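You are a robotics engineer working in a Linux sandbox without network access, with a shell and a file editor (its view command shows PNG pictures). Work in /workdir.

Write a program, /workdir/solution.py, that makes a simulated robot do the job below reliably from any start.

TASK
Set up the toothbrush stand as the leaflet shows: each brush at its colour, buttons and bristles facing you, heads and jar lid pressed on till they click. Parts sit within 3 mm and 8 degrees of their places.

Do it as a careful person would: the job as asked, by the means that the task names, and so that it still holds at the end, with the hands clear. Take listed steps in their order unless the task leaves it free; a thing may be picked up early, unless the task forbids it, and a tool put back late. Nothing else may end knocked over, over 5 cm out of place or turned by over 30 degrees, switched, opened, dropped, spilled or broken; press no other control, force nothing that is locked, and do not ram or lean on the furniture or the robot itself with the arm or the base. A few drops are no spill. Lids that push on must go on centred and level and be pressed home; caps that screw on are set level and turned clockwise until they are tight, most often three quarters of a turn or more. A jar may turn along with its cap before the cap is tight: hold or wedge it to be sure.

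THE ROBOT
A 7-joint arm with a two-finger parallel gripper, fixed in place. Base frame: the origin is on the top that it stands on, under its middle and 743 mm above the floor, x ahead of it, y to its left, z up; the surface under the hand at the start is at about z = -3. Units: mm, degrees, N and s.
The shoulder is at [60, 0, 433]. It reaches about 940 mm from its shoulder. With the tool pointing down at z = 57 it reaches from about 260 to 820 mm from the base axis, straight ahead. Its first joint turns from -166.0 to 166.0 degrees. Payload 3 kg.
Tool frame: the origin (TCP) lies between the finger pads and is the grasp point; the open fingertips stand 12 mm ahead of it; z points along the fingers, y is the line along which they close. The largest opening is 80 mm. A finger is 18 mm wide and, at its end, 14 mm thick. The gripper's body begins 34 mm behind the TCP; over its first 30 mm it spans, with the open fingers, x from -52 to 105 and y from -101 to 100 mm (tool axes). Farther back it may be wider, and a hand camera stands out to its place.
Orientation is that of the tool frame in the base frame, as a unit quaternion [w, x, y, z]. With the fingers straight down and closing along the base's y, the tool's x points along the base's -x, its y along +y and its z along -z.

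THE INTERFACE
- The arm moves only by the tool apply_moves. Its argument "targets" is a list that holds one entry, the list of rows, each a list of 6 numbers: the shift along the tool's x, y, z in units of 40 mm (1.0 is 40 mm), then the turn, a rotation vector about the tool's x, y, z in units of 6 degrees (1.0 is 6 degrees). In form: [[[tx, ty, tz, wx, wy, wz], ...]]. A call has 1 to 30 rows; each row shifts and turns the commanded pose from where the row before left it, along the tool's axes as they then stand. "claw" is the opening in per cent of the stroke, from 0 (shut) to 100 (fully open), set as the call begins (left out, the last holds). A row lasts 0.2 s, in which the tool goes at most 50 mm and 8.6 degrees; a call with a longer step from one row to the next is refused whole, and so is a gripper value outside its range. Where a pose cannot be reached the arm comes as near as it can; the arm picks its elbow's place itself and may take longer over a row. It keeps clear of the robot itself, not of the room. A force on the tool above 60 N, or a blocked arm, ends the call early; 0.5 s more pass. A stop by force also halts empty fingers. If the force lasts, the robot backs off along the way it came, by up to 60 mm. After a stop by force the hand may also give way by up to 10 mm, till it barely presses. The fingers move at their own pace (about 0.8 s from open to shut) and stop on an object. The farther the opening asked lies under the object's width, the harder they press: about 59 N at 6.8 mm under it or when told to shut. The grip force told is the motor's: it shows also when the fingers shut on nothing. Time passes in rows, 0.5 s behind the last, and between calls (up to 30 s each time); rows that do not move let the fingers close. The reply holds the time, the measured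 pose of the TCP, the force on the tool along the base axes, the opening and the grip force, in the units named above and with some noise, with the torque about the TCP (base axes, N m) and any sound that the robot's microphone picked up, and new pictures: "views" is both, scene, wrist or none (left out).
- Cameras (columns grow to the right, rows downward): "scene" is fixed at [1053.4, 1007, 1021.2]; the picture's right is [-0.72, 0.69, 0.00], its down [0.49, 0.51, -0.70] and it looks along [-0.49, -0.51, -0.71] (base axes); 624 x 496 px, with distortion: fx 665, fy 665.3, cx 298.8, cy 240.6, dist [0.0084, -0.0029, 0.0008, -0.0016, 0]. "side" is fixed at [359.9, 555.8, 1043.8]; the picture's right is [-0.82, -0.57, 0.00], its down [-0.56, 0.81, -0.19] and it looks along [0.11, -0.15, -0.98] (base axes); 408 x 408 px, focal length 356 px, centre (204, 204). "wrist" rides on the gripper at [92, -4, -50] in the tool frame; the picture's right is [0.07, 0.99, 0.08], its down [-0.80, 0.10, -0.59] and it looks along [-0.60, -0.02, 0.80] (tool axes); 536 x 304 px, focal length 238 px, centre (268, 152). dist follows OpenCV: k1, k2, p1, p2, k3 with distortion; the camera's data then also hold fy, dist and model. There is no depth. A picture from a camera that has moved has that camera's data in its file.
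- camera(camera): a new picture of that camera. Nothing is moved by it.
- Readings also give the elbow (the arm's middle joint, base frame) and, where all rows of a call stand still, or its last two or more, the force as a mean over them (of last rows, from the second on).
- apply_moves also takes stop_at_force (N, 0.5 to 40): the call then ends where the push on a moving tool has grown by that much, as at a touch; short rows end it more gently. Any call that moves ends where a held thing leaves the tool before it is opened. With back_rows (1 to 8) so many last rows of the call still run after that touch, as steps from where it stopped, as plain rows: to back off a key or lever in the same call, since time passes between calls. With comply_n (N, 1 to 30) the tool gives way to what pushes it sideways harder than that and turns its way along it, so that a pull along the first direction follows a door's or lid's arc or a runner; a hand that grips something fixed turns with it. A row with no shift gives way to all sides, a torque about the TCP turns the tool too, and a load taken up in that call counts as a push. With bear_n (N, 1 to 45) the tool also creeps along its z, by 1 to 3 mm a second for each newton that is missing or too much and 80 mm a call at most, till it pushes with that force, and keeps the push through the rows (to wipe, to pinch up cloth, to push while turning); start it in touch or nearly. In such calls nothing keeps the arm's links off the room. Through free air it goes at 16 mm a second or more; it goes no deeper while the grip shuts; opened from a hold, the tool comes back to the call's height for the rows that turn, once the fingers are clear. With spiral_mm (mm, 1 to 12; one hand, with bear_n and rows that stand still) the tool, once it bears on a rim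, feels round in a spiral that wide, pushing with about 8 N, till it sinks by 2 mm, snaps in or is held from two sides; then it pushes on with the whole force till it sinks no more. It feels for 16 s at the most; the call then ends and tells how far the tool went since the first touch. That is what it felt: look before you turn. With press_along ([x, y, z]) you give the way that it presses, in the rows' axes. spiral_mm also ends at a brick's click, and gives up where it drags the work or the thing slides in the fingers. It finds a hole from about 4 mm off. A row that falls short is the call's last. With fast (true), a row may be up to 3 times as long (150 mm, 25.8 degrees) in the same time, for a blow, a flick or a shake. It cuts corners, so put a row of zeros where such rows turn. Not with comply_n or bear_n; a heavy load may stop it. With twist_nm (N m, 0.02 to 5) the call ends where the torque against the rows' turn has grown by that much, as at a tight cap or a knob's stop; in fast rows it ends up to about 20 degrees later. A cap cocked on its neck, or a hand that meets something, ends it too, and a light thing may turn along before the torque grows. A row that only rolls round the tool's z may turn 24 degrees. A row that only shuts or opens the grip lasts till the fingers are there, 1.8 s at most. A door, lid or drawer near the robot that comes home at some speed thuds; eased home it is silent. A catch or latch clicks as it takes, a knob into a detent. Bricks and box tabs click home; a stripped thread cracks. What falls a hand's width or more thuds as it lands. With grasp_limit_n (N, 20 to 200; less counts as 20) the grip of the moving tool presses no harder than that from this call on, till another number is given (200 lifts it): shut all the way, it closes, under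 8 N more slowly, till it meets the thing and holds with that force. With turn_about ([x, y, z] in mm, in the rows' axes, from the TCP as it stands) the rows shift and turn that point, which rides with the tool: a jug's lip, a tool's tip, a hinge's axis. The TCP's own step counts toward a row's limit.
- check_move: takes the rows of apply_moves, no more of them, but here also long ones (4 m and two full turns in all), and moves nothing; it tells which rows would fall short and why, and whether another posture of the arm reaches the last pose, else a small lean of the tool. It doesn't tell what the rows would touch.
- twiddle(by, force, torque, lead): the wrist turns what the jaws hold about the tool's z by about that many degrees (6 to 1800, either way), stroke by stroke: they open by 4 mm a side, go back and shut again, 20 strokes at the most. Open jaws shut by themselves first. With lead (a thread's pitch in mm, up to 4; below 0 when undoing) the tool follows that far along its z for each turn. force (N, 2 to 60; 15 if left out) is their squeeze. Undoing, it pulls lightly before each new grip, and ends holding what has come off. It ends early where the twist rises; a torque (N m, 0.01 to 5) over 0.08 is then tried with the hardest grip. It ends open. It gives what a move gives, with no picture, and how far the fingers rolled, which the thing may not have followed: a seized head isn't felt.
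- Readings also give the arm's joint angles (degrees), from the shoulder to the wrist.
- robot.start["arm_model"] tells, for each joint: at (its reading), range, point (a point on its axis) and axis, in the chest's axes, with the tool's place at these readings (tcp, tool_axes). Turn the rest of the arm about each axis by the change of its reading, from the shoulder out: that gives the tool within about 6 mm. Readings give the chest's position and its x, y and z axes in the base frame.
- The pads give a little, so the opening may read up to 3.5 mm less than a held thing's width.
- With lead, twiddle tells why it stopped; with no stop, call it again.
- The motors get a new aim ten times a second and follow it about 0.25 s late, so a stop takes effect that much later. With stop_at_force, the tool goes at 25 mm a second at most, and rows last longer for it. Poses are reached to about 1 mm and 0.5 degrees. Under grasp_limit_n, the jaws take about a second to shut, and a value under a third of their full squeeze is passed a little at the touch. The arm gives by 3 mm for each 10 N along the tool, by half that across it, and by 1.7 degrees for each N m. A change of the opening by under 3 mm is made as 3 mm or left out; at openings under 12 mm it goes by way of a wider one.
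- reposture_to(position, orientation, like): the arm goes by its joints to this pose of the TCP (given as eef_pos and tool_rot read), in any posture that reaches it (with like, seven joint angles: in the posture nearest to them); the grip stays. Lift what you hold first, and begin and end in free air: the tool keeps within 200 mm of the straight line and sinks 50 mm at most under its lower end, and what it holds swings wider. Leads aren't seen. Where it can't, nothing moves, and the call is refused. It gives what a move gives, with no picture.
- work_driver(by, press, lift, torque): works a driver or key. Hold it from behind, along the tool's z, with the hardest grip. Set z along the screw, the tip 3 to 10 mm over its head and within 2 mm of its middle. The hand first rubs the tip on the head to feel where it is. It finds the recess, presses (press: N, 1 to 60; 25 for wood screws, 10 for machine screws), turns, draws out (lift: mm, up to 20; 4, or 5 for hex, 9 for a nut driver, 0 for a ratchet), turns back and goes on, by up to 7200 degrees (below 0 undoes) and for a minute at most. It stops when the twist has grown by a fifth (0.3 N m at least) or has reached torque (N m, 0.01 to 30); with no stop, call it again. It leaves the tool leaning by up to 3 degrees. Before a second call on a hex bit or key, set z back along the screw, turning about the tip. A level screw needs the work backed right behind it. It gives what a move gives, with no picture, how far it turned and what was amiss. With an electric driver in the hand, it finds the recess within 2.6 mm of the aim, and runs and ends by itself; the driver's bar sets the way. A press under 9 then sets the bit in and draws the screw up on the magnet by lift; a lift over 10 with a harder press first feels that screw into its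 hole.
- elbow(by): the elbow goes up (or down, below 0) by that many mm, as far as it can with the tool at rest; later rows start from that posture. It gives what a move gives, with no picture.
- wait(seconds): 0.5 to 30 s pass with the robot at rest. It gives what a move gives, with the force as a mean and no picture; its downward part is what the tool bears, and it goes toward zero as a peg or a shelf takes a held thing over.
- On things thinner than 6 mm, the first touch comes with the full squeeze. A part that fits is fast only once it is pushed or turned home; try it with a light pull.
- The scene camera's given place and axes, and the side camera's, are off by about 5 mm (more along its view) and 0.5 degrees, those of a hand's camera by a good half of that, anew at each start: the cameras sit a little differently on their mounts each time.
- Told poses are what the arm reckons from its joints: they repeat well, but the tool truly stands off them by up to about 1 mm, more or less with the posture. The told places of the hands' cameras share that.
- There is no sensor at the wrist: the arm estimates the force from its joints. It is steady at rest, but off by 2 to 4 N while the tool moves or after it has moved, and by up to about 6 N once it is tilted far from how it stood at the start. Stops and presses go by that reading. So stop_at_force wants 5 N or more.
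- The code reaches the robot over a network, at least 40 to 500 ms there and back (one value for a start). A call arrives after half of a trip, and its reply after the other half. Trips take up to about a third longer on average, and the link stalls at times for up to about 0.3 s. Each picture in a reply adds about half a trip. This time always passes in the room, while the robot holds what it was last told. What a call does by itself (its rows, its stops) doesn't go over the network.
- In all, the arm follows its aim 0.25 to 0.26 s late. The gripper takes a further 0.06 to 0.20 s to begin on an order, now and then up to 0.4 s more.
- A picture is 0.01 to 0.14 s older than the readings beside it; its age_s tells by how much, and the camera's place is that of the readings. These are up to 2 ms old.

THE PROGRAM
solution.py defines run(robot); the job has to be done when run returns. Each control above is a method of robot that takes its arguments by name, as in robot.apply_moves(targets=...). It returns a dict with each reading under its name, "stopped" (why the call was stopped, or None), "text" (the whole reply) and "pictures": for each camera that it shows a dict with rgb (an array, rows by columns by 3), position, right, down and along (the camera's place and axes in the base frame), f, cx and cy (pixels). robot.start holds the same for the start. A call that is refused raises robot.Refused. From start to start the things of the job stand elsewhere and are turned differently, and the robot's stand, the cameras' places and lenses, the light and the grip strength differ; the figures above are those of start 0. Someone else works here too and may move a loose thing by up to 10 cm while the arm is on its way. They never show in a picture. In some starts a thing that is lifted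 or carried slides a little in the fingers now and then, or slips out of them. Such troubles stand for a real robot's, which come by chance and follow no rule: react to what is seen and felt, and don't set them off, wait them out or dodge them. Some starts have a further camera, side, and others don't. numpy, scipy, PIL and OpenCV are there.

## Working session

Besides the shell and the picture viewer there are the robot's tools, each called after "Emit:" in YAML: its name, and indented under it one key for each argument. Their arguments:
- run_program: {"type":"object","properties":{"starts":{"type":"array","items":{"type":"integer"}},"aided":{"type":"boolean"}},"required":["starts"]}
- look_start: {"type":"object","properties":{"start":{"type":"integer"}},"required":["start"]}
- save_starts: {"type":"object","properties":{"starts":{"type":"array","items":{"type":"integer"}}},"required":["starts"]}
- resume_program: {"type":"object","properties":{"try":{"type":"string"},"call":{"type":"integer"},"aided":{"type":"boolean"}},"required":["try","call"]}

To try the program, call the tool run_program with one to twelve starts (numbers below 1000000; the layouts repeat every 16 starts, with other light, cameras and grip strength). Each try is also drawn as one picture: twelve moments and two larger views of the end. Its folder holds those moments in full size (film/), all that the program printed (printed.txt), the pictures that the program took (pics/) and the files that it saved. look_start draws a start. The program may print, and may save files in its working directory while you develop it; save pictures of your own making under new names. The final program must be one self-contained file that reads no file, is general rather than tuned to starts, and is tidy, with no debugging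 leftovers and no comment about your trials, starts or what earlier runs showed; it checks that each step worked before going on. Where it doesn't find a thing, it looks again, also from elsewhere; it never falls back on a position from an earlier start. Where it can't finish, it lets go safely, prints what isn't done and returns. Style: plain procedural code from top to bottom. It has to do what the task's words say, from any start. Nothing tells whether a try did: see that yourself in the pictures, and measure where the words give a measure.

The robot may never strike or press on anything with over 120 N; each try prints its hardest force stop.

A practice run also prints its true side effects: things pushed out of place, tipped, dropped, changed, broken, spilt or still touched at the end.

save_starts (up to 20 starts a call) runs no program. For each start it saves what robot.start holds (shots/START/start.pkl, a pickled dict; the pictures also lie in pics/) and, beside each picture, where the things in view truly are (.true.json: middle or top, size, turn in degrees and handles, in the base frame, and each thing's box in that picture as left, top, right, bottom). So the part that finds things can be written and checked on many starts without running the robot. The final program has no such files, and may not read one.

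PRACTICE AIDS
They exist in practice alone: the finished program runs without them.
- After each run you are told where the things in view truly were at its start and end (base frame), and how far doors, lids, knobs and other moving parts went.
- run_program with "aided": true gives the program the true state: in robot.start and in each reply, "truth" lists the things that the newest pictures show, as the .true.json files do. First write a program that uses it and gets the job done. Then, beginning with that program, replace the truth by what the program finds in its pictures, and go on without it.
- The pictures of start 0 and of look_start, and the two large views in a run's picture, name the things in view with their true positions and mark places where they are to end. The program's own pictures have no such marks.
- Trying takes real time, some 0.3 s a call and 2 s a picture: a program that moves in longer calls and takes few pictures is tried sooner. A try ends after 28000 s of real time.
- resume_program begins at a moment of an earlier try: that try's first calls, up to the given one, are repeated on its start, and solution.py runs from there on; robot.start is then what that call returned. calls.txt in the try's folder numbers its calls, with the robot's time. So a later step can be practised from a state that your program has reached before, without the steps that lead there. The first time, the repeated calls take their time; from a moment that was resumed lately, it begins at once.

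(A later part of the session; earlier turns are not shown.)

```bash
cd /workdir && cat dev/ed.py; cat src/10_shapes* src/20_arm*
```

```text
def sub(f,a,b,n=1):
    import glob
    f=glob.glob('/workdir/src/%s_*'%f)[0] if isinstance(f,int) else f
    s=open(f).read(); assert s.count(a)>=1,(f,a); open(f,'w').write(s.replace(a,b) if n==0 else s.replace(a,b,n))
def cut(f,a,b,new):
    import glob
    f=glob.glob('/workdir/src/%s_*'%f)[0] if isinstance(f,int) else f
    s=open(f).read(); i=s.index(a); j=s.index(b,i) if b else len(s); open(f,'w').write(s[:i]+new+s[j:])
"""Sets up the family toothbrush stand in the leaflet's order.

The hand camera surveys the table and is calibrated from those pictures. Every part is found
by its colour, measured by fitting its outline, gripped in a way that clears its neighbours,
measured again in the fingers, set down by feel and checked in a last picture.
Units are mm, degrees and N. A pose is a 4 x 4 matrix.
"""
from contextlib import suppress
from functools import cache
from itertools import combinations, product

import cv2
import numpy as np
from scipy.ndimage import maximum_filter
from scipy.optimize import least_squares, linear_sum_assignment
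from scipy.spatial import KDTree
from scipy.spatial.transform import Rotation

STRAIGHTEST_ELBOW = 36.0    # the arm is not stretched beyond this angle of its middle joint
ARM_RADIUS = 75.0           # round the elbow, the forearm and the wrist
STILL_THERE = 0.32          # the trust from which a part counts as not moved,
FOUND, SURE = 0.45, 0.68    # as found anew, and from which the search for it ends
TABLE_REACH = 560.0         # parts are looked for this far round the stand
MAP_REACH, MAP_CELL = 1200.0, 4.0    # of the maps, which look down on the room round the robot
LEAST_PLAY = 8.0            # the fingers open at least this much wider than a part
TRAVEL_ROOM = 25.0          # kept free round the hand and its load on the way
CLEAR_HEIGHT = 240.0        # with the tool this far above the table, the fingers are clear of all parts
STANDING_TILT = 20.0        # a part that leans more than this counts as fallen
ANY_SIDE, FOUR_SIDES = tuple(range(0, 360, 10)), (0, 90, 180, 270)
MOST_TRIES, MOST_TROUBLES = 12, 18    # so many tries at one part, or setbacks in all, before giving up


class Trouble(Exception):
    """A step did not work."""


# ---------------------------------------------------------------- poses

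def frame(position=(0, 0, 0), yaw=0.0, pitch=0.0, roll=0.0):
    pose = np.eye(4)
    pose[:3, :3] = Rotation.from_euler("ZYX", [yaw, pitch, roll], degrees=True).as_matrix()
    pose[:3, 3] = position
    return pose


def tool_frame(position, side, lean=0.0):
    """Fingers down, the camera towards the bearing `side`; a positive lean raises the camera."""
    return frame(position, side, -lean, 180)


def carry(pose, points):
    return np.asarray(points, float) @ pose[:3, :3].T + pose[:3, 3]


def carry_all(poses, points):
    return points @ poses[:, :3, :3].transpose(0, 2, 1) + poses[:, None, :3, 3]


def inverse(pose):
    return np.linalg.inv(pose)


def shifted(pose, by):
    moved = pose.copy()
    moved[:3, 3] += by
    return moved


def raised(pose, by):
    return shifted(pose, (0, 0, by))


def turn_of(pose):
    return Rotation.from_matrix(pose[:3, :3]).as_rotvec(degrees=True)


def small_move(step):
    """The pose of a shift and a rotation vector."""
    pose = np.eye(4)
    pose[:3, :3] = Rotation.from_rotvec(step[3:6], degrees=True).as_matrix()
    pose[:3, 3] = step[:3]
    return pose


def unit(vectors):
    return vectors / (np.linalg.norm(vectors, axis=-1, keepdims=True) + 1e-12)


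def wrap(angle):
    return (angle + 180) % 360 - 180


def bearing(vector):
    return np.degrees(np.arctan2(vector[..., 1], vector[..., 0]))


def heading(angles):
    return np.column_stack([np.cos(np.radians(angles)), np.sin(np.radians(angles))])


def yaw_of(pose):
    return bearing(pose[:3, 0])


def tilt_of(pose):
    return np.degrees(np.arccos(np.clip(pose[2, 2], -1, 1)))


# ---------------------------------------------------------------- shapes

def solid(levels, x=0.0, y=0.0, hole=False, rims=(0, -1), paint="own"):
    """A stack of rounded rectangles, each (z, corner radius[, half core x, half core y]).

    `rims` are the levels that show as edges. A hole is cut from the solids listed before it.
    """
    levels = np.array([list(level) + [0] * (4 - len(level)) for level in levels], float)
    return {"levels": levels, "at": np.array([x, y], float), "hole": hole, "rims": rims, "paint": paint}


def block(z0, z1, half_x, half_y, corner=0.2, **more):
    section = (corner, half_x - corner, half_y - corner)
    return solid([(z0, *section), (z1, *section)], **more)


def rod(z0, z1, radius, **more):
    return solid([(z0, radius), (z1, radius)], **more)


# The parts at their nominal size, each standing on its origin with its front towards -y.
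BRUSH_COLOURS = ("red", "yellow", "green", "blue")
CLICKING = ("head", "lid")
PLATE_TOP, RING_TOP, PIN_TOP, PIN_X, PIN_Y, RING_Y = 16.3, 26.7, 38.0, 112.0, 35.7, -31.7
RINGS = {"cup": (-91.9, 26.0), "tube": (-24.0, 15.5), "timer": (30.8, 13.5), "jar": (91.8, 22.2)}
RAIL_TOP, HOLES_X, HOLE_Y, TAG_Y = 15.1, (-87.0, -29.0, 29.0, 87.0), 2.9, -17.9
HANDLE_TOP, SHAFT_TOP, JAR_TOP, LID_PLUG = 120.6, 137.4, 40.1, 5.4
BOARD_TOP = 9.8
SHAPES = {
    "stand": [block(0, PLATE_TOP, 134.6, 69.8, 15.7)]
    + [ring for x, radius in RINGS.values() for ring in (
        rod(PLATE_TOP, RING_TOP, radius + 2.4, x=x, y=RING_Y),
        rod(PLATE_TOP, RING_TOP, radius, x=x, y=RING_Y, hole=True))]
    + [rod(PLATE_TOP, PIN_TOP, 3.8, x=x, y=PIN_Y, paint=None) for x in (-PIN_X, PIN_X)],
    "rail": [block(0, RAIL_TOP, 122.5, 24.1, 8.1)]
    + [rod(0, RAIL_TOP, 4.4, x=x, hole=True, rims=(-1,), paint=None) for x in (-PIN_X, PIN_X)]
    + [rod(0, RAIL_TOP, 13.75, x=x, y=HOLE_Y, hole=True, rims=(-1,), paint=None) for x in HOLES_X]
    + [block(RAIL_TOP - 1, RAIL_TOP + 0.2, 13.5, 4.3, x=x, y=TAG_Y, rims=(-1,), paint=None) for x in HOLES_X],
    "handle": [solid([(0, 13.0), (40, 12.9), (80, 12.9), (95, 12.7), (110, 11.5), (HANDLE_TOP, 8.7)]),
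               rod(HANDLE_TOP, SHAFT_TOP, 2.1, rims=(-1,), paint=None)],
    "head": [solid([(0, 6.2), (12, 6.3), (25, 5.7), (40, 3.5), (52, 2.8)], rims=(0,)),
             block(51, 72.8, 5.0, 2.25, 1.5, rims=(-1,)),
             block(54, 71.2, 4.15, 4.2, 1.0, y=-6.45, paint="white")],
    "cup": [solid([(0, 24.4), (72.1, 27.85)]),
            solid([(4, 21.4), (72.1, 24.9)], hole=True, rims=(-1,), paint="inside")],
    "tube": [rod(0, 18.7, 14.5, paint=None),
             solid([(18.7, 13.6, 0), (60, 8.9, 7.4), (101, 1.35, 19.3)], rims=(-1,)),
             block(101, 107.5, 21.3, 1.1, rims=(-1,), paint="white")],
    "timer": [rod(0, 10.2, 12.45), rod(10.2, 59.3, 11.85, rims=(), paint=None), rod(59.3, 68.8, 12.45)],
    "jar": [rod(0, JAR_TOP, 21.2), rod(4, JAR_TOP, 17.6, hole=True, rims=(-1,), paint=None)],
    "lid": [rod(0, LID_PLUG, 17.5, rims=(), paint=None),
            solid([(LID_PLUG, 21.15), (13.5, 21.15), (15.1, 19.8)], rims=(0, 1, 2))],
}
COLLAR = [rod(0, 11, 18), rod(0, 11, 14, hole=True)]    # on the board, round each handle
LEAFLET_WIDTH, LEAFLET_HEIGHT = 420.0, 270.0
FINGERTIP_EDGES = (((9, 44.3, 9.9), (0, 0, 1)), ((9, 48.9, 4.5), (0, 1, 0)))    # tool frame: point, outward
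ROBOT_MOUNT = [block(0, 102, 192, 203, x=-40), rod(100, 900, 48, x=-150, y=150), rod(100, 480, 95, x=50)]


def resized(shape, factor):
    return [dict(s, levels=s["levels"] * factor, at=s["at"] * factor) for s in shape]


def finger_shapes(gap):
    """The fingers in the tool frame."""
    return [piece for side in (-1, 1) for piece in (
        block(-10, 12, 9, 7, y=side * (gap / 2 + 7)),
        block(-22, -10, 10, 9, y=side * (gap / 2 + 11)),
        block(-36, -22, 11, 12, y=side * (gap / 2 + 15)))]


def hand_shape(camera):
    """The gripper's body, the box on its back, the wrist, and the camera on its strut."""
    x, y, z = camera
    return [solid([(-165, 20, 14, 82), (-100, 20, 12, 83), (-34, 8, 13, 93)]),
            block(-98, -42, 16, 22, x=-36), rod(-300, -125, 50),
            block(z - 32, z + 14, 22, 20, 4, x=x + 5, y=y / 2), block(-115, z - 8, 35, 9, x=55)]


def section_at(piece, z):
    levels = piece["levels"]
    return [np.interp(z, levels[:, 0], levels[:, k]) for k in (1, 2, 3)]


def distance_to(shape, points):
    """Signed distance of points, given in the shape's own frame."""
    z = points[..., 2]
    nearest = np.full(z.shape, 1e3)
    for piece in shape:
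        radius, half_x, half_y = section_at(piece, z)
        a = np.abs(points[..., 0] - piece["at"][0]) - half_x
        b = np.abs(points[..., 1] - piece["at"][1]) - half_y
        beside = np.hypot(np.maximum(a, 0), np.maximum(b, 0)) + np.minimum(np.maximum(a, b), 0) - radius
        below = piece["levels"][0, 0] - z
        if piece["hole"]:
            nearest = np.maximum(nearest, -np.maximum(beside, below))
        else:
            beyond = np.maximum(below, z - piece["levels"][-1, 0])
            outside = np.hypot(np.maximum(beside, 0), np.maximum(beyond, 0))
            nearest = np.minimum(nearest, outside + np.minimum(np.maximum(beside, beyond), 0))
    return nearest


def loop_of(piece, z, spacing):
    """Points round one section of a solid, and their outward directions."""
    radius, half_x, half_y = section_at(piece, z)
    count = 4 * int(np.ceil(radius * np.pi / 2 / spacing))
    outward = [heading((np.arange(count) + 0.5) * 360 / count)]
    core = [np.sign(outward[0]) * (half_x, half_y)]
    for normal in np.array([(0, 1), (0, -1), (1, 0), (-1, 0)]):
        count = int(round(2 * (half_x if normal[1] else half_y) / spacing))
        along = (2 * np.arange(count) + 1.0) / max(count, 1) - 1
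        core.append((normal + np.outer(along, normal[::-1])) * (half_x, half_y))
        outward.append(np.tile(normal, (count, 1)))
    outward = np.vstack(outward)
    points = np.vstack(core) + radius * outward + piece["at"]
    return np.insert(points, 2, z, axis=1), np.insert(outward, 2, 0, axis=1)


def surface_of(shape, spacing):
    """Points all over a shape, with their normals and paints."""
    points, normals, paints = [], [], []
    for piece in shape:
        z0, z1 = piece["levels"][[0, -1], 0]
        for z in np.linspace(z0, z1, int((z1 - z0) / spacing) + 2):
            loop, outward = loop_of(piece, z, spacing)
            points.append(loop)
            normals.append(-outward if piece["hole"] else outward)
        for z, up in () if piece["hole"] else ((z0, -1), (z1, 1)):
            radius, *core = section_at(piece, z)
            x, y = (np.linspace(-radius - half, radius + half, int(2 * (radius + half) / spacing) + 3)[1:-1]
                    for half in core)
            face = np.stack(np.meshgrid(x + piece["at"][0], y + piece["at"][1], z), -1).reshape(-1, 3)
            points.append(face[distance_to([piece], face) < 0.01])
            normals.append(np.tile((0, 0, up), (len(points[-1]), 1)))
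        paints += [piece["paint"]] * (sum(map(len, points)) - len(paints))
    points, normals = np.vstack(points), np.vstack(normals)
    bare = (np.abs(distance_to(shape, points - 0.02 * normals)) < 0.1) \
        & (distance_to(shape, points + 0.1 * normals) > 0) & (distance_to(shape, points - 0.5 * normals) < 0.3)
    return points[bare], normals[bare], np.array(paints, object)[bare]


def outline_of(shape, eye, spacing):
    """Points on a shape's rims and on its contour as seen from `eye`, with the edges' directions."""
    points, directions = [], []
    for piece in shape:
        for rim in piece["rims"]:
            loop, outward = loop_of(piece, piece["levels"][rim, 0], spacing)
            points.append(loop)
            directions.append(np.cross((0, 0, 1), outward))
        z0, z1 = piece["levels"][[0, -1], 0]
        z = np.arange(z0 + spacing / 2, z1 - spacing / 4, spacing)
        section = np.transpose(section_at(piece, z))
        grows = (np.transpose(section_at(piece, z + 0.1)) - section) / 0.1
        outward = heading(np.arange(0, 361, 10))
        facing = outward @ (eye[:2] - piece["at"]) \
            - (section + grows * (eye[2] - z)[:, None]) @ np.insert(np.abs(outward), 0, 1, axis=1).T
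        level, k = np.nonzero(facing[:, :-1] * facing[:, 1:] < 0)
        outward = heading(10 * (k + facing[level, k] / (facing[level, k] - facing[level, k + 1])))
        place, slope = (sizes[level, :1] * outward + sizes[level, 1:] * np.sign(outward) for sizes in (section, grows))
        points.append(np.column_stack([piece["at"] + place, z[level]]))
        directions.append(np.insert(slope, 2, 1, axis=1))
    return np.vstack(points), np.vstack(directions)


def new_thing(name, shape, pose=None, kind=None, colour=None, spacing=3.5):
    """Anything in the room. Its pose is None while it is not known."""
    cloud = surface_of(shape, spacing)[0]
    low, high = cloud.min(axis=0), cloud.max(axis=0)
    return {"name": name, "kind": kind, "colour": colour, "shape": shape, "pose": pose, "cloud": cloud,
            "low": low, "high": high, "middle": np.array([0, 0, high[2] / 2]) if kind else (low + high) / 2}


# ---------------------------------------------------------------- reach and clearance

def arm_chain(job, angles):
    """For rows of joint angles: the tool's poses, and each joint's point and axis."""
    model = job["robot"].start["arm_model"]
    turn = np.tile(np.eye(3), (len(angles), 1, 1))
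    shift = np.tile(np.array(job["robot"].start["chest position"], float), (len(angles), 1))
    points, axes = [], []
    for joint, (point, axis) in enumerate(zip(np.array(model["point"]), unit(np.array(model["axis"])))):
        points.append(turn @ point + shift)
        axes.append(turn @ axis)
        change = np.outer(angles[:, joint] - model["at"][joint], axis)
        turn = turn @ Rotation.from_rotvec(change, degrees=True).as_matrix()
        shift = points[-1] - turn @ point
    tools = np.tile(np.eye(4), (len(angles), 1, 1))
    tools[:, :3, :3] = turn @ job["first_tool"][:3, :3]
    tools[:, :3, 3] = turn @ np.array(model["tcp"]) + shift
    return tools, np.stack(points, 1), np.stack(axes, 1)


def swing_and_side(tool):
    """A tool's orientation as its swing away from straight down, and the camera's bearing before it."""
    axis = np.cross((0, 0, -1), tool[:3, 2])
    swing = unit(axis) * np.arctan2(np.linalg.norm(axis), -tool[2, 2])
    return swing, bearing(Rotation.from_rotvec(-swing).apply(tool[:3, 0]))


def postures(job, tools):
    """Elbow-up joint angles for tool poses, and the degrees left to the nearest joint's end (-99: out of reach)."""
    tools = np.array(tools)
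    low, high = np.array(job["robot"].start["arm_model"]["range"]).T
    angles = np.tile([0.0, 20, 0, 120, 0, 40, 0], (len(tools), 1))
    angles[:, 0] = bearing(tools[:, :3, 3] - 210 * tools[:, :3, 2] - job["shoulder"])
    middle = (low[6] + high[6]) / 2
    angles[:, 6] = middle + wrap(angles[:, 0] + 180 - [swing_and_side(t)[1] for t in tools] - middle)
    for step in range(24):
        now, points, axes = arm_chain(job, angles)
        turn = Rotation.from_matrix(tools[:, :3, :3] @ now[:, :3, :3].transpose(0, 2, 1)).as_rotvec()
        miss = np.hstack([(tools[:, :3, 3] - now[:, :3, 3]) / 300, turn])
        effect = np.concatenate([np.cross(axes, now[:, None, :3, 3] - points) / 300, axes], 2)
        relax = -np.radians(angles) * (0, 0, 0.5, 0, 0.25, 0, 0) * (step < 18)
        wanted = miss - np.einsum("nj,njk->nk", relax, effect)
        gram = effect.transpose(0, 2, 1) @ effect + 0.002 * np.eye(6)
        change = np.degrees(relax + (effect @ np.linalg.solve(gram, wanted[..., None]))[..., 0])
        angles += change / np.maximum(1, np.abs(change).max(axis=1, keepdims=True) / 20)
        angles[:, 3] = np.maximum(angles[:, 3], STRAIGHTEST_ELBOW - 5)
    # Where the middle joint is folded or the last is at its end, the arm helps out a little by swinging its elbow.
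    low[3], high[3] = STRAIGHTEST_ELBOW, high[3] + 5
    spare = np.minimum(angles - low, high - angles)
    spare[:, 6] = 7 + spare[:, 6] / 2
    return angles, np.where(np.linalg.norm(miss, axis=1) < 0.004, spare.min(axis=1), -99)


def obstacles(job, without=()):
    """Points on everything that stands in the room."""
    skipped = [thing["name"] for thing in without] + [job["held"]["name"] if job["held"] else None]
    return np.vstack([carry(thing["pose"], thing["cloud"]) for name, thing in job["things"].items()
                      if thing["pose"] is not None and name not in skipped])


def room_round(shape, pose, cloud, enough=TRAVEL_ROOM):
    """The distance between a shape and the nearest point of a cloud, told up to `enough`."""
    local = (cloud - pose[:3, 3]) @ pose[:3, :3]
    least = enough
    for piece in shape:
        if not piece["hole"]:
            levels = piece["levels"]
            near = local[(local[:, 2] < levels[-1, 0] + least) & (local[:, 2] > levels[0, 0] - least)]
            half = (levels[:, 1:2] + levels[:, 2:]).max(axis=0) + max(least, 0)
            near = near[(np.abs(near[:, 0] - piece["at"][0]) < half[0]) & (np.abs(near[:, 1] - piece["at"][1]) < half[1])]
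            least = distance_to([piece], near).min(initial=least)
    return least


def cells(points):
    """The rows and columns of points in the maps."""
    index = np.clip((points[..., :2] + MAP_REACH) / MAP_CELL + 0.5, 0, 2 * MAP_REACH / MAP_CELL).astype(int)
    return index[..., 1], index[..., 0]


def disc(radius):
    return cv2.getStructuringElement(cv2.MORPH_ELLIPSE, (2 * round(radius / MAP_CELL) + 1,) * 2)


def above_floor(job, points):
    return points[..., 2] - job["floor"][cells(points)]


def skyline_of(job, cloud, room):
    """A map of the highest point within some room round each place."""
    skyline = job["floor"].copy()
    np.maximum.at(skyline, cells(cloud), cloud[:, 2])
    return cv2.dilate(skyline, disc(room))


def arm_room(job, angles, cloud):
    """The free room round the elbow, the forearm and the wrist's motor at its side, for rows of joint angles."""
    _, points, axes = arm_chain(job, angles)
    elbow, forearm, wrist = points[:, 3], points[:, 4] - 265 * axes[:, 4], points[:, 4]
    ends = elbow - 60 * axes[:, 3], elbow + 60 * axes[:, 3], wrist, wrist + 85 * axes[:, 5]
    spine = np.concatenate([np.linspace(forearm, end, 6, axis=1) for end in ends], axis=1)
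    distance = KDTree(cloud).query(spine, distance_upper_bound=150)[0]
    return np.minimum(distance, above_floor(job, spine)).min(axis=1) - ARM_RADIUS


# ---------------------------------------------------------------- moving

def note(job, reply):
    """Keeps the newest readings."""
    w, x, y, z = reply["tool_rot"]
    job["tool"] = frame(reply["eef_pos"])
    job["tool"][:3, :3] = Rotation.from_quat([x, y, z, w]).as_matrix()
    job["reply"] = reply
    job["gap"] = reply["finger_gap"]
    job["clicks"] += any(sound in reply["text"].partition("heard")[2] for sound in ("click", "snap"))
    if job["held"]:
        job["held"]["pose"] = job["tool"] @ job["grip"]
    return reply


def send(job, rows, **options):
    reply = note(job, job["robot"].apply_moves(targets=[np.array(rows, float).tolist()], **options))
    if job["held"] and (job["gap"] < job["least_gap"] or reply["grip_force"] < 0.6):
        part, job["held"] = job["held"], None
        part["pose"] = None
        part["last_place"] = job["busy_at"] = np.r_[job["tool"][:2, 3], job["table"] + 20]
        raise Trouble(f"the {part['name']} slipped out of the fingers")
    return reply


def stand_still(job, rows=1, **options):
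    return send(job, np.zeros((rows, 6)), **options)


def is_at(job, pose):
    miss = inverse(job["tool"]) @ pose
    return np.linalg.norm(miss[:3, 3]) < 4 and np.linalg.norm(turn_of(miss)) < 2.5


def follow(job, path, **options):
    """Moves the tool through poses, a row for each. Tells whether it went all the way."""
    steps = inverse(np.array([job["tool"], *path[:-1]])) @ path
    rows = [np.r_[step[:3, 3] / 40, turn_of(step) / 6] for step in steps]
    for first in range(0, len(rows), 30):
        if first and not is_at(job, path[first - 1]) or send(job, rows[first:first + 30], **options)["stopped"]:
            return False
    return True


def between(start, end, twist, places, shares, steady=False):
    """Tool poses at some places, each turned by its share of the way from one pose to another.

    When steady, the tool's lean turns along with its twist, so that a load stays upright.
    """
    (swing0, side), (swing1, _) = swing_and_side(start), swing_and_side(frame(yaw=-twist * steady) @ end)
    level = Rotation.from_euler("ZX", [(side + share * twist * (not steady), 180) for share in shares], degrees=True)
    about = Rotation.from_rotvec(np.outer(shares, (0, 0, twist * steady)), degrees=True)
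    poses = np.tile(np.eye(4), (len(shares), 1, 1))
    poses[:, :3, :3] = (about * Rotation.from_rotvec(swing0 + np.outer(shares, swing1 - swing0)) * level).as_matrix()
    poses[:, :3, 3] = places
    return poses


def rows_to_turn(start, end, twist, steady=False):
    swing = swing_and_side(frame(yaw=-twist * steady) @ end)[0] - swing_and_side(start)[0]
    return (abs(twist) + np.degrees(np.linalg.norm(swing))) / 8.3


def go_straight(job, goal, step=45.0, **options):
    """A straight move that begins and ends gently, in rows of at most `step`. Tells whether it went all the way."""
    start = job["tool"]
    shift, twist = (goal - start)[:3, 3], wrap(swing_and_side(goal)[1] - swing_and_side(start)[1])
    count = int(np.ceil(max(np.linalg.norm(shift) / step, rows_to_turn(start, goal, twist), 0.1)))
    shares = np.minimum((np.arange(count + 1) + 0.5) / count, 1)
    return follow(job, between(start, goal, twist, start[:3, 3] + np.outer(shares, shift), shares), **options)


def risk_of(job, path):
    """The length of a path, counted more where a load is high or tilted, or would fall on loose parts or out of reach."""
    lengths = np.linalg.norm(np.diff(path[:, :3, 3], axis=0, prepend=job["tool"][None, :3, 3]), axis=1) + 3
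    if not job["held"]:
        return lengths.sum()
    load = carry_all(path @ job["grip"], job["held"]["middle"][None])[:, 0]
    risk = 1 + (load[:, 2] - job["table"]) / 50 + 6 * np.maximum(1 - job["inland"][cells(load)] / 120, 0)
    risk += (1 - (path @ job["grip"])[:, 2, 2]) * (200 if job["held"]["kind"] == "tube" else 10) * standing(job["held"])
    x, y, _ = carry(inverse(job["things"]["stand"]["pose"]), load).T
    risk += (np.abs(x) < 180) * np.interp(y, (-90, -30, PIN_Y, PIN_Y + 20), (0, 3, 4, 7))
    for part in job["parts"]:
        if not part["placed"] and part is not job["held"] and part["pose"] is not None:
            risk += part["high"][2] / 40 * np.exp(-((load - part["pose"][:3, 3])[:, :2] ** 2).sum(axis=1) / 70 ** 2)
    return lengths @ risk


def low_path(job, goal, twist, body, skylines, bows, timing, steady):
    """A path along a curve, just high enough for the `body` points, and slow near its ends."""
    start = job["tool"]
    t = (1 - np.cos(np.linspace(0, np.pi, 70))) / 2
    places = start[:3, 3] + np.column_stack([t, 3 * t * (1 - t) ** 2, 3 * t ** 2 * (1 - t)]) @ [(goal - start)[:3, 3], *bows]
    shares = np.interp(t, timing, (0, 1))
    points = carry_all(between(start, goal, twist, places, shares, steady).astype(np.float32), body)
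    swept = np.r_[0, np.linalg.norm(np.diff(points[:, ::40, :2], axis=0), axis=2).max(axis=1).cumsum()]
    zone = np.digitize(np.minimum(swept, swept[-1] - swept), (30, 90))
    lift = (skylines[(zone[:, None], *cells(points))] - points[..., 2]).max(axis=1) + TRAVEL_ROOM
    places[:, 2] += (lift - np.maximum(np.abs(swept[:, None] - swept) - 20, 0)).max(axis=1, initial=0)
    places, shares = np.vstack([start[:3, 3], places, goal[:3, 3]]), np.r_[0, shares, 1]
    rows = np.linalg.norm(np.diff(places, axis=0), axis=1) / np.r_[20, np.take((12, 25, 40), zone[1:]), 20]
    rows = np.r_[0, np.maximum(rows, np.diff(shares) * rows_to_turn(start, goal, twist, steady) + 1e-6).cumsum()]
    even = np.linspace(0, rows[-1], int(rows[-1]) + 2)[1:]
    places = np.column_stack([np.interp(even, rows, column) for column in places.T])
    return between(start, goal, twist, places, np.interp(even, rows, shares), steady)


def route(job, goal, gap):
    """A low, clear path to a pose that turns the way that the wrist allows."""
    start, cloud, dice = job["tool"], obstacles(job), np.random.default_rng(0)
    outward = [bearing(t[:3, 3] - 210 * t[:3, 2] - job["shoulder"]) for t in (start, goal)]
    roughly = wrap(outward[1] - outward[0]) - (postures(job, [goal])[0][0, 6] - job["reply"]["joint angles"][6])
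    twist = roughly + wrap(swing_and_side(goal)[1] - swing_and_side(start)[1] - roughly)
    skylines = np.array([skyline_of(job, cloud, room) for room in (5, 12, TRAVEL_ROOM)])
    body = [job["hand"]["cloud"]] + [surface_of(finger_shapes(opening), 9)[0] for opening in {job["gap"], gap}]
    body = np.vstack(body + [carry(job["grip"], job["held"]["cloud"][::5])] if job["held"] else body, dtype=np.float32)
    styles = list(product(((0, 1), (0, 0.5), (0.5, 1), (0.25, 0.75)), {False, bool(job["held"])}))
    for arch in (0, 60, 120, 200, 300):
        bows = dice.normal((0, 0, arch), (100, 100, 0), (9 if job["held"] else 2, len(styles), 2, 3))
        bows[0, ..., :2] = 0
        paths = [low_path(job, goal, twist, body, skylines, bow, *style) for row in bows for bow, style in zip(row, styles)]
        for path in sorted(paths, key=lambda path: risk_of(job, path)):
            angles, spare = postures(job, [start, *path])
            room = arm_room(job, angles, cloud)
            if spare.min() > min(0, *spare[[0, -1]] - 2) and room.min() > min(-5, *room[[0, -1]] - 5):
                return path
    raise Trouble("there is no clear way for the arm")


def raise_elbow(job):
    """Brings a swung-out elbow back on top; where that leaves the arm twisted and there is room, untwists it."""
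    robot, reply = job["robot"], job["reply"]
    if abs(reply["joint angles"][2]) > 25:
        reply = note(job, robot.elbow(by=100))
    if abs(reply["joint angles"][2]) > 55 and not job["held"]:
        (wanted,), (spare,) = postures(job, [job["tool"]])
        way, cloud = np.linspace(reply["joint angles"], wanted, 25), obstacles(job)
        tools, hand = arm_chain(job, way)[0], finger_shapes(job["gap"]) + job["hand"]["shape"]
        if spare > 7 and tools[:, 2, 3].min() > job["table"] + 130 and arm_room(job, way, cloud).min() > 10 \
                and all(room_round(hand, tool, cloud) >= TRAVEL_ROOM for tool in tools):
            with suppress(robot.Refused):
                note(job, robot.reposture_to(position=reply["eef_pos"], orientation=reply["tool_rot"], like=wanted.tolist()))


def travel(job, goal, gap=None):
    """Goes to a pose round all that is known, setting the fingers' opening on the way. Tells whether it got there."""
    options = {} if gap is None else {"claw": gap / 0.8}
    raise_elbow(job)
    for _ in range(3):
        follow(job, route(job, goal, gap or job["gap"]), **options)
        bumped = any(cause in (job["reply"]["stopped"] or "") for cause in ("force", "outside"))
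        if bumped:
            break
        if is_at(job, goal):
            return True
    job["missed"].append(goal)
    if bumped:
        raise Trouble("the arm met something on its way")
    return False
```

```bash
cd /workdir && cat src/30_vision* | head -c 29000
```

```text
# ---------------------------------------------------------------- pictures

def new_view(job, picture, on_hand):
    told = np.eye(4)
    told[:3] = np.column_stack([picture[key] for key in ("right", "down", "along", "position")])
    return {"rgb": np.ascontiguousarray(picture["rgb"], np.uint8), "told": told, "on_hand": on_hand,
            "pose": told @ job["camera_error"] if on_hand else told, "tool": job["tool"], "gap": job["gap"],
            "focal": np.array([picture["f"], picture.get("fy", picture["f"])]),
            "centre": np.array([picture["cx"], picture["cy"]]) - 0.5}


def snap(job, camera="wrist"):
    """A picture with the arm at rest."""
    reply = stand_still(job, views=camera)
    return new_view(job, reply["pictures"][camera], camera == "wrist")


def project(view, points):
    local = (points - view["pose"][:3, 3]) @ view["pose"][:3, :3]
    return local[..., :2] / np.maximum(local[..., 2:], 1e-3) * view["focal"] + view["centre"]


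def rays_of(view, pixels):
    """Directions of pixels in the camera's own frame."""
    return unit(np.insert((pixels - view["centre"]) / view["focal"], 2, 1, axis=-1))


def pick_out(image, pixels, smooth=cv2.INTER_LINEAR):
    """An image's values at pixels of any array shape; zero outside it."""
    flat = np.clip(pixels, -9, 9999).reshape(-1, 2).astype(np.float32)
    padded = np.pad(flat, ((0, 1024 - len(flat) % 1024), (0, 0))).reshape(-1, 1024, 2)
    values = cv2.remap(image, padded, None, smooth)
    return values.reshape(-1, *image.shape[2:])[:len(flat)].reshape(pixels.shape[:-1] + image.shape[2:])


def open_pixels(view):
    """1 where the picture shows the room, 0 at its border and where the fingers are."""
    if "open" not in view:
        view["open"] = np.pad(np.ones(np.subtract(view["rgb"].shape[:2], 6), np.float32), 3)
        for piece in finger_shapes(view["gap"]) if view["on_hand"] else ():
            corners = np.vstack([loop_of(piece, z, 50)[0] for z in piece["levels"][:, 0]])
            hull = cv2.convexHull(project(view, carry(view["tool"], corners)).round().astype(np.int32))
            cv2.fillConvexPoly(view["open"], hull, 0)
            cv2.polylines(view["open"], [hull], True, 0, 7)
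    return view["open"]


def view_pose(job, target, side, slant, distance, roll):
    """The tool pose from which the hand camera sees a point clear of the fingers, rolled about the line of sight."""
    sight = job["mount"][:3, :3] @ unit(np.array([0, -0.12, 1]))
    tool = tool_frame((0, 0, 0), side, np.degrees(np.arccos(sight[2])) - slant) @ small_move(np.r_[0, 0, 0, roll * sight])
    return shifted(tool, target - carry(tool, job["mount"][:3, 3] + distance * sight))


def table_grid(middle, reach, z, spacing):
    steps = np.arange(-reach, reach + 0.1, spacing)
    return np.stack(np.meshgrid(middle[0] + steps, middle[1] + steps, z), -1)[:, :, 0]


# ---------------------------------------------------------------- calibrating the hand camera

def matched_features(views):
    """Features that two pictures share: the pictures' numbers and the two directions of sight."""
    sift = cv2.SIFT_create(contrastThreshold=0.015, enable_precise_upscale=True)
    for view in views:
        if "features" not in view:
            mask = cv2.erode(open_pixels(view), np.ones((15, 15))).astype(np.uint8)
            spots, looks = sift.detectAndCompute(cv2.cvtColor(view["rgb"], cv2.COLOR_RGB2GRAY), mask)
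            view["features"] = rays_of(view, np.reshape([spot.pt for spot in spots], (-1, 2))), looks
    pairs, rays = [], []
    for (i, (rays_i, looks_i)), (j, (rays_j, looks_j)) in combinations(enumerate(v["features"] for v in views), 2):
        if min(len(rays_i), len(rays_j)) > 2:
            for best, second in cv2.BFMatcher().knnMatch(looks_i, looks_j, k=2):
                if best.distance < 0.75 * second.distance:
                    pairs.append((i, j))
                    rays.append((rays_i[best.queryIdx], rays_j[best.trainIdx]))
    return np.reshape(pairs, (-1, 2)).astype(int), np.reshape(rays, (-1, 2, 3))


def crossings(cameras, pairs, rays):
    """For pairs of sight lines: the angle by which they miss each other, where they meet, and how steeply."""
    a, b = (np.einsum("nij,nj->ni", cameras[pairs[:, k], :3, :3], rays[:, k]) for k in (0, 1))
    origin = cameras[pairs[:, 0], :3, 3]
    base = cameras[pairs[:, 1], :3, 3] - origin
    normal = np.cross(a, b)
    miss = (normal * base).sum(1) / np.sqrt((np.cross(a, base) ** 2 + np.cross(b, base) ** 2).sum(1) + 1e-9)
    along = (np.cross(base, b) * normal).sum(1) / ((normal ** 2).sum(1) + 1e-9)
    return miss, origin + along[:, None] * a, np.linalg.norm(normal, axis=1) * np.sign(along)


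def fingertip_edges(views, mount):
    """Where the edges of the open fingers' black tips are in the pictures: points, pixels and normals."""
    grey = np.log(np.mean([view["rgb"] for view in views], axis=(0, 3), dtype=np.float32) + 5)
    camera = dict(views[0], pose=mount)
    steps, found = np.arange(-9, 9.01, 0.1), []
    for side, (point, outward) in product((-1, 1), FINGERTIP_EDGES):
        point, outward = np.multiply(point, (1, side, 1)), np.multiply(outward, (1, side, 1))
        edge = project(camera, point + np.outer(np.linspace(-3, 3, 9), np.cross(outward, (1, 0, 0))))
        normal = unit(edge[-1] - edge[0])[::-1] * (1, -1)
        normal *= np.sign(normal @ (project(camera, point + outward) - edge[4]))
        profile = pick_out(grey, edge[:, None] + np.outer(steps, normal), cv2.INTER_CUBIC).mean(axis=0)
        rise = profile[10:] - profile[:-10]
        if rise.max() > 0.12:
            found.append((point, edge[4] + steps[5 + rise.argmax()] * normal, normal))
    return found


def calibrate(job, views):
    """Finds how the hand camera truly sits and corrects the views. Gives the features' places."""
    pairs, rays = matched_features(views)
    told = np.array([view["told"] for view in views])
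    focal = views[0]["focal"][0]
    likely = np.tile([0.4, 0.4, 0.4, 0.06, 0.06, 0.06], (len(views) + 1, 1))
    likely[0] = 3, 3, 4, 0.4, 0.4, 0.4

    def cameras(errors):
        mount, *arm = (small_move(e) for e in errors.reshape(-1, 6) * likely[:len(errors) // 6])
        return told @ mount @ (np.array(arm) if arm else np.eye(4))

    def mount(errors):
        return job["mount"] @ small_move(errors[:6] * likely[0])

    def misfit(errors, used, noise, tips):
        miss = crossings(cameras(errors), pairs[used], rays[used])[0] * focal / noise
        camera = dict(views[0], pose=mount(errors))
        beside = [(project(camera, point) - pixel) @ normal for point, pixel, normal in tips]
        return np.r_[np.sign(miss) * np.sqrt(np.log1p(miss ** 2)), 6 * np.arcsinh(beside), errors]

    errors, tips = np.zeros(6), []
    for limit, noise, size in ((8, 1.5, 6), (3, 0.5, 6), (1.5, 0.3, likely.size)):
        used = np.abs(crossings(cameras(errors), pairs, rays)[0]) * focal < limit
        errors = np.pad(errors, (0, size - len(errors)))
        errors = least_squares(misfit, errors, args=(used, noise, tips), max_nfev=20).x
        tips = fingertip_edges(views, mount(errors))
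    job["camera_error"] = small_move(errors[:6] * likely[0])
    for view, pose in zip(views, cameras(errors)):
        view["pose"] = pose
        view.pop("open", None)
    miss, places, steepness = crossings(cameras(errors), pairs, rays)
    return places[(np.abs(miss) * focal < 0.7) & (steepness > 0.15)]


# ---------------------------------------------------------------- measuring by outlines

def hidden(things, points, eye):
    """Which points lie behind one of the things."""
    behind = np.zeros(len(points), bool)
    for thing in things:
        to_local = inverse(thing["pose"])
        start = carry(to_local, points)
        way = carry(to_local, eye) - start
        length, way = np.linalg.norm(way, axis=1), unit(way) + 1e-9
        walls = np.stack([(thing["low"] - start) / way, (thing["high"] - start) / way])
        enter, leave = np.maximum(walls.min(0).max(1), 0.6), np.minimum(walls.max(0).min(1), length)
        through = np.flatnonzero((enter < leave) & ~behind)
        if len(through):
            depth = enter[through, None] + np.outer((leave - enter)[through], np.linspace(0, 1, 28) ** 1.5)
            samples = start[through, None] + depth[..., None] * way[through, None]
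            behind[through] = distance_to(thing["shape"], samples).min(axis=1) < -0.25
    return behind


def others(job, *things):
    """The things with known places, apart from these."""
    names = [thing["name"] for thing in things]
    return [t for name, t in job["things"].items() if name not in names and t["pose"] is not None]


def grain_of(view):
    """The step between two pixels that a picture's grain alone may cause."""
    if "grain" not in view:
        steps = np.diff(cv2.blur(np.float32(view["rgb"]), (1, 3)), axis=1)
        view["grain"] = 0.5 + 1.5 * np.median(np.linalg.norm(steps, axis=2))
    return view["grain"]


def nearest_edges(view, pixels, normals, reach):
    """How far along each normal the most likely edge lies, and how clear it is (0 to 1)."""
    steps = np.arange(-reach - 1, reach + 1.01, 0.25)
    across = pixels[:, None] + normals[:, None] * steps[:, None]
    along = (normals[:, ::-1] * (0.8, -0.8))[:, None]
    image = view["rgb"].astype(np.float32)
    profile = sum(pick_out(image, across + k * along, cv2.INTER_CUBIC) for k in (-1, 0, 1)) / 3
    slope = np.linalg.norm(profile[:, 4:] - profile[:, :-4], axis=2)
    before, here, after = slope[:, :-2], slope[:, 1:-1], slope[:, 2:]
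    peak = here * ((here > before) & (here >= after))
    offset = steps[3:-3] + 0.125 * (before - after) / np.minimum(before - 2 * here + after, -1e-6) * (peak > 0)
    best = np.arange(len(pixels)), (np.minimum(peak, 50) * np.exp(-1.4 * (offset / reach) ** 2)).argmax(axis=1)
    return offset[best], np.interp(peak[best] / grain_of(view), (1, 5), (0, 1))


def fit_outline(job, thing, pose, views, slack, axes=None, reaches=(3, 2, 1.5, 1, 1)):
    """Moves a pose till the thing's outline lies on the pictures' edges.

    `slack` is the likely error of the pose along and about `axes`, then of the size in per cent.
    Gives the pose, the share of the outline that met an edge, and the size factor.
    """
    axes = frame(pose[:3, 3]) if axes is None else axes
    slack = np.maximum(np.pad(np.array(slack, float), (0, 7 - len(slack))), 1e-3)
    change, support = np.zeros(7), 0.0

    def moved(by):
        return axes @ small_move(by) @ inverse(axes) @ pose

    def drawn(view, points, by):
        return project(view, carry(moved(by), points * (1 + by[6] / 100)))

    for number, reach in enumerate(reaches):
        if number % 2 == 0:
            outlines = [(view, *visible_outline(job, thing, moved(change), view)) for view in views]
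            outlines = [outline for outline in outlines if len(outline[1]) > 5]
            if not outlines:
                return pose, 0.0, 1.0
        effects, offsets, weights = [], [], []
        for view, points, directions in outlines:
            pixels = drawn(view, points, change)
            normals = unit(drawn(view, points + 0.1 * directions, change) - pixels)[:, ::-1] * (1, -1)
            offset, weight = nearest_edges(view, pixels, normals, reach)
            effects.append(np.column_stack([((drawn(view, points, change + nudge) - pixels) * normals).sum(1) * 100
                                            for nudge in np.eye(7) / 100]))
            offsets.append(offset)
            weights.append(weight)
        effect, offset, weight = np.vstack(effects), np.concatenate(offsets), np.concatenate(weights)
        step = np.zeros(7)
        for _ in range(6):
            trust = weight / (1 + ((offset - effect @ step) / (0.35 * reach)) ** 2)
            step = np.linalg.solve(effect.T @ (effect * trust[:, None]) + np.diag(slack ** -2),
                                   effect.T @ (trust * offset) - change / slack ** 2)
        change += step
        support = np.mean(np.minimum(3 * weight, 1) * (np.abs(offset - effect @ step) < 0.7))
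    return moved(change), support, 1 + change[6] / 100


def best_fit(job, thing, pose, views, slack, axes=None):
    """Fits an outline to near edges and, if that is poor, to farther ones. Gives the pose and its support."""
    fits = []
    for first in ((), (6, 4), (12, 9, 6, 4)):
        fits.append(fit_outline(job, thing, pose, views, slack, axes, first + (3, 2, 1.5, 1, 1))[:2])
        if fits[-1][1] > SURE:
            break
    return max(fits, key=lambda fit: fit[1] + 0.04 * (fit is fits[0]))


def edge_match(job, thing, poses, view):
    """For many poses near a thing's own, how well its outline lies on a picture's edges, from 0 to 1."""
    points, directions = (column[::3] for column in visible_outline(job, thing, thing["pose"], view))
    pixels = project(view, carry_all(poses, points))
    across = unit(project(view, carry_all(poses, points + 0.1 * directions)) - pixels)[..., ::-1] * (1, -1)
    image = cv2.GaussianBlur(np.float32(view["rgb"]), None, 0.8)
    steps = np.linalg.norm(pick_out(image, pixels + across) - pick_out(image, pixels - across), axis=2)
    shown = pick_out(open_pixels(view), pixels)
    return (shown * steps / (steps + 3 * grain_of(view))).sum(axis=1) / (shown.sum(axis=1) + 0.1 * len(points) + 1)


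def visible_outline(job, thing, pose, view):
    """The part of a thing's outline that a picture can show, in the thing's own frame."""
    eye = view["pose"][:3, 3]
    pixel = np.linalg.norm(carry(pose, thing["middle"]) - eye) / view["focal"][0]
    points, directions = outline_of(thing["shape"], carry(inverse(pose), eye), max(1.0, 2 * pixel))
    placed = carry(pose, points)
    shown = pick_out(open_pixels(view), project(view, placed)) > 0.99
    shown[shown] = ~hidden(others(job, thing) + [dict(thing, pose=pose)], placed[shown], eye)
    if thing is job["held"]:
        points = points - job["squash"] * np.outer(points @ job["grip"][1, :3], job["grip"][1, :3])
    return points[shown], directions[shown]
```

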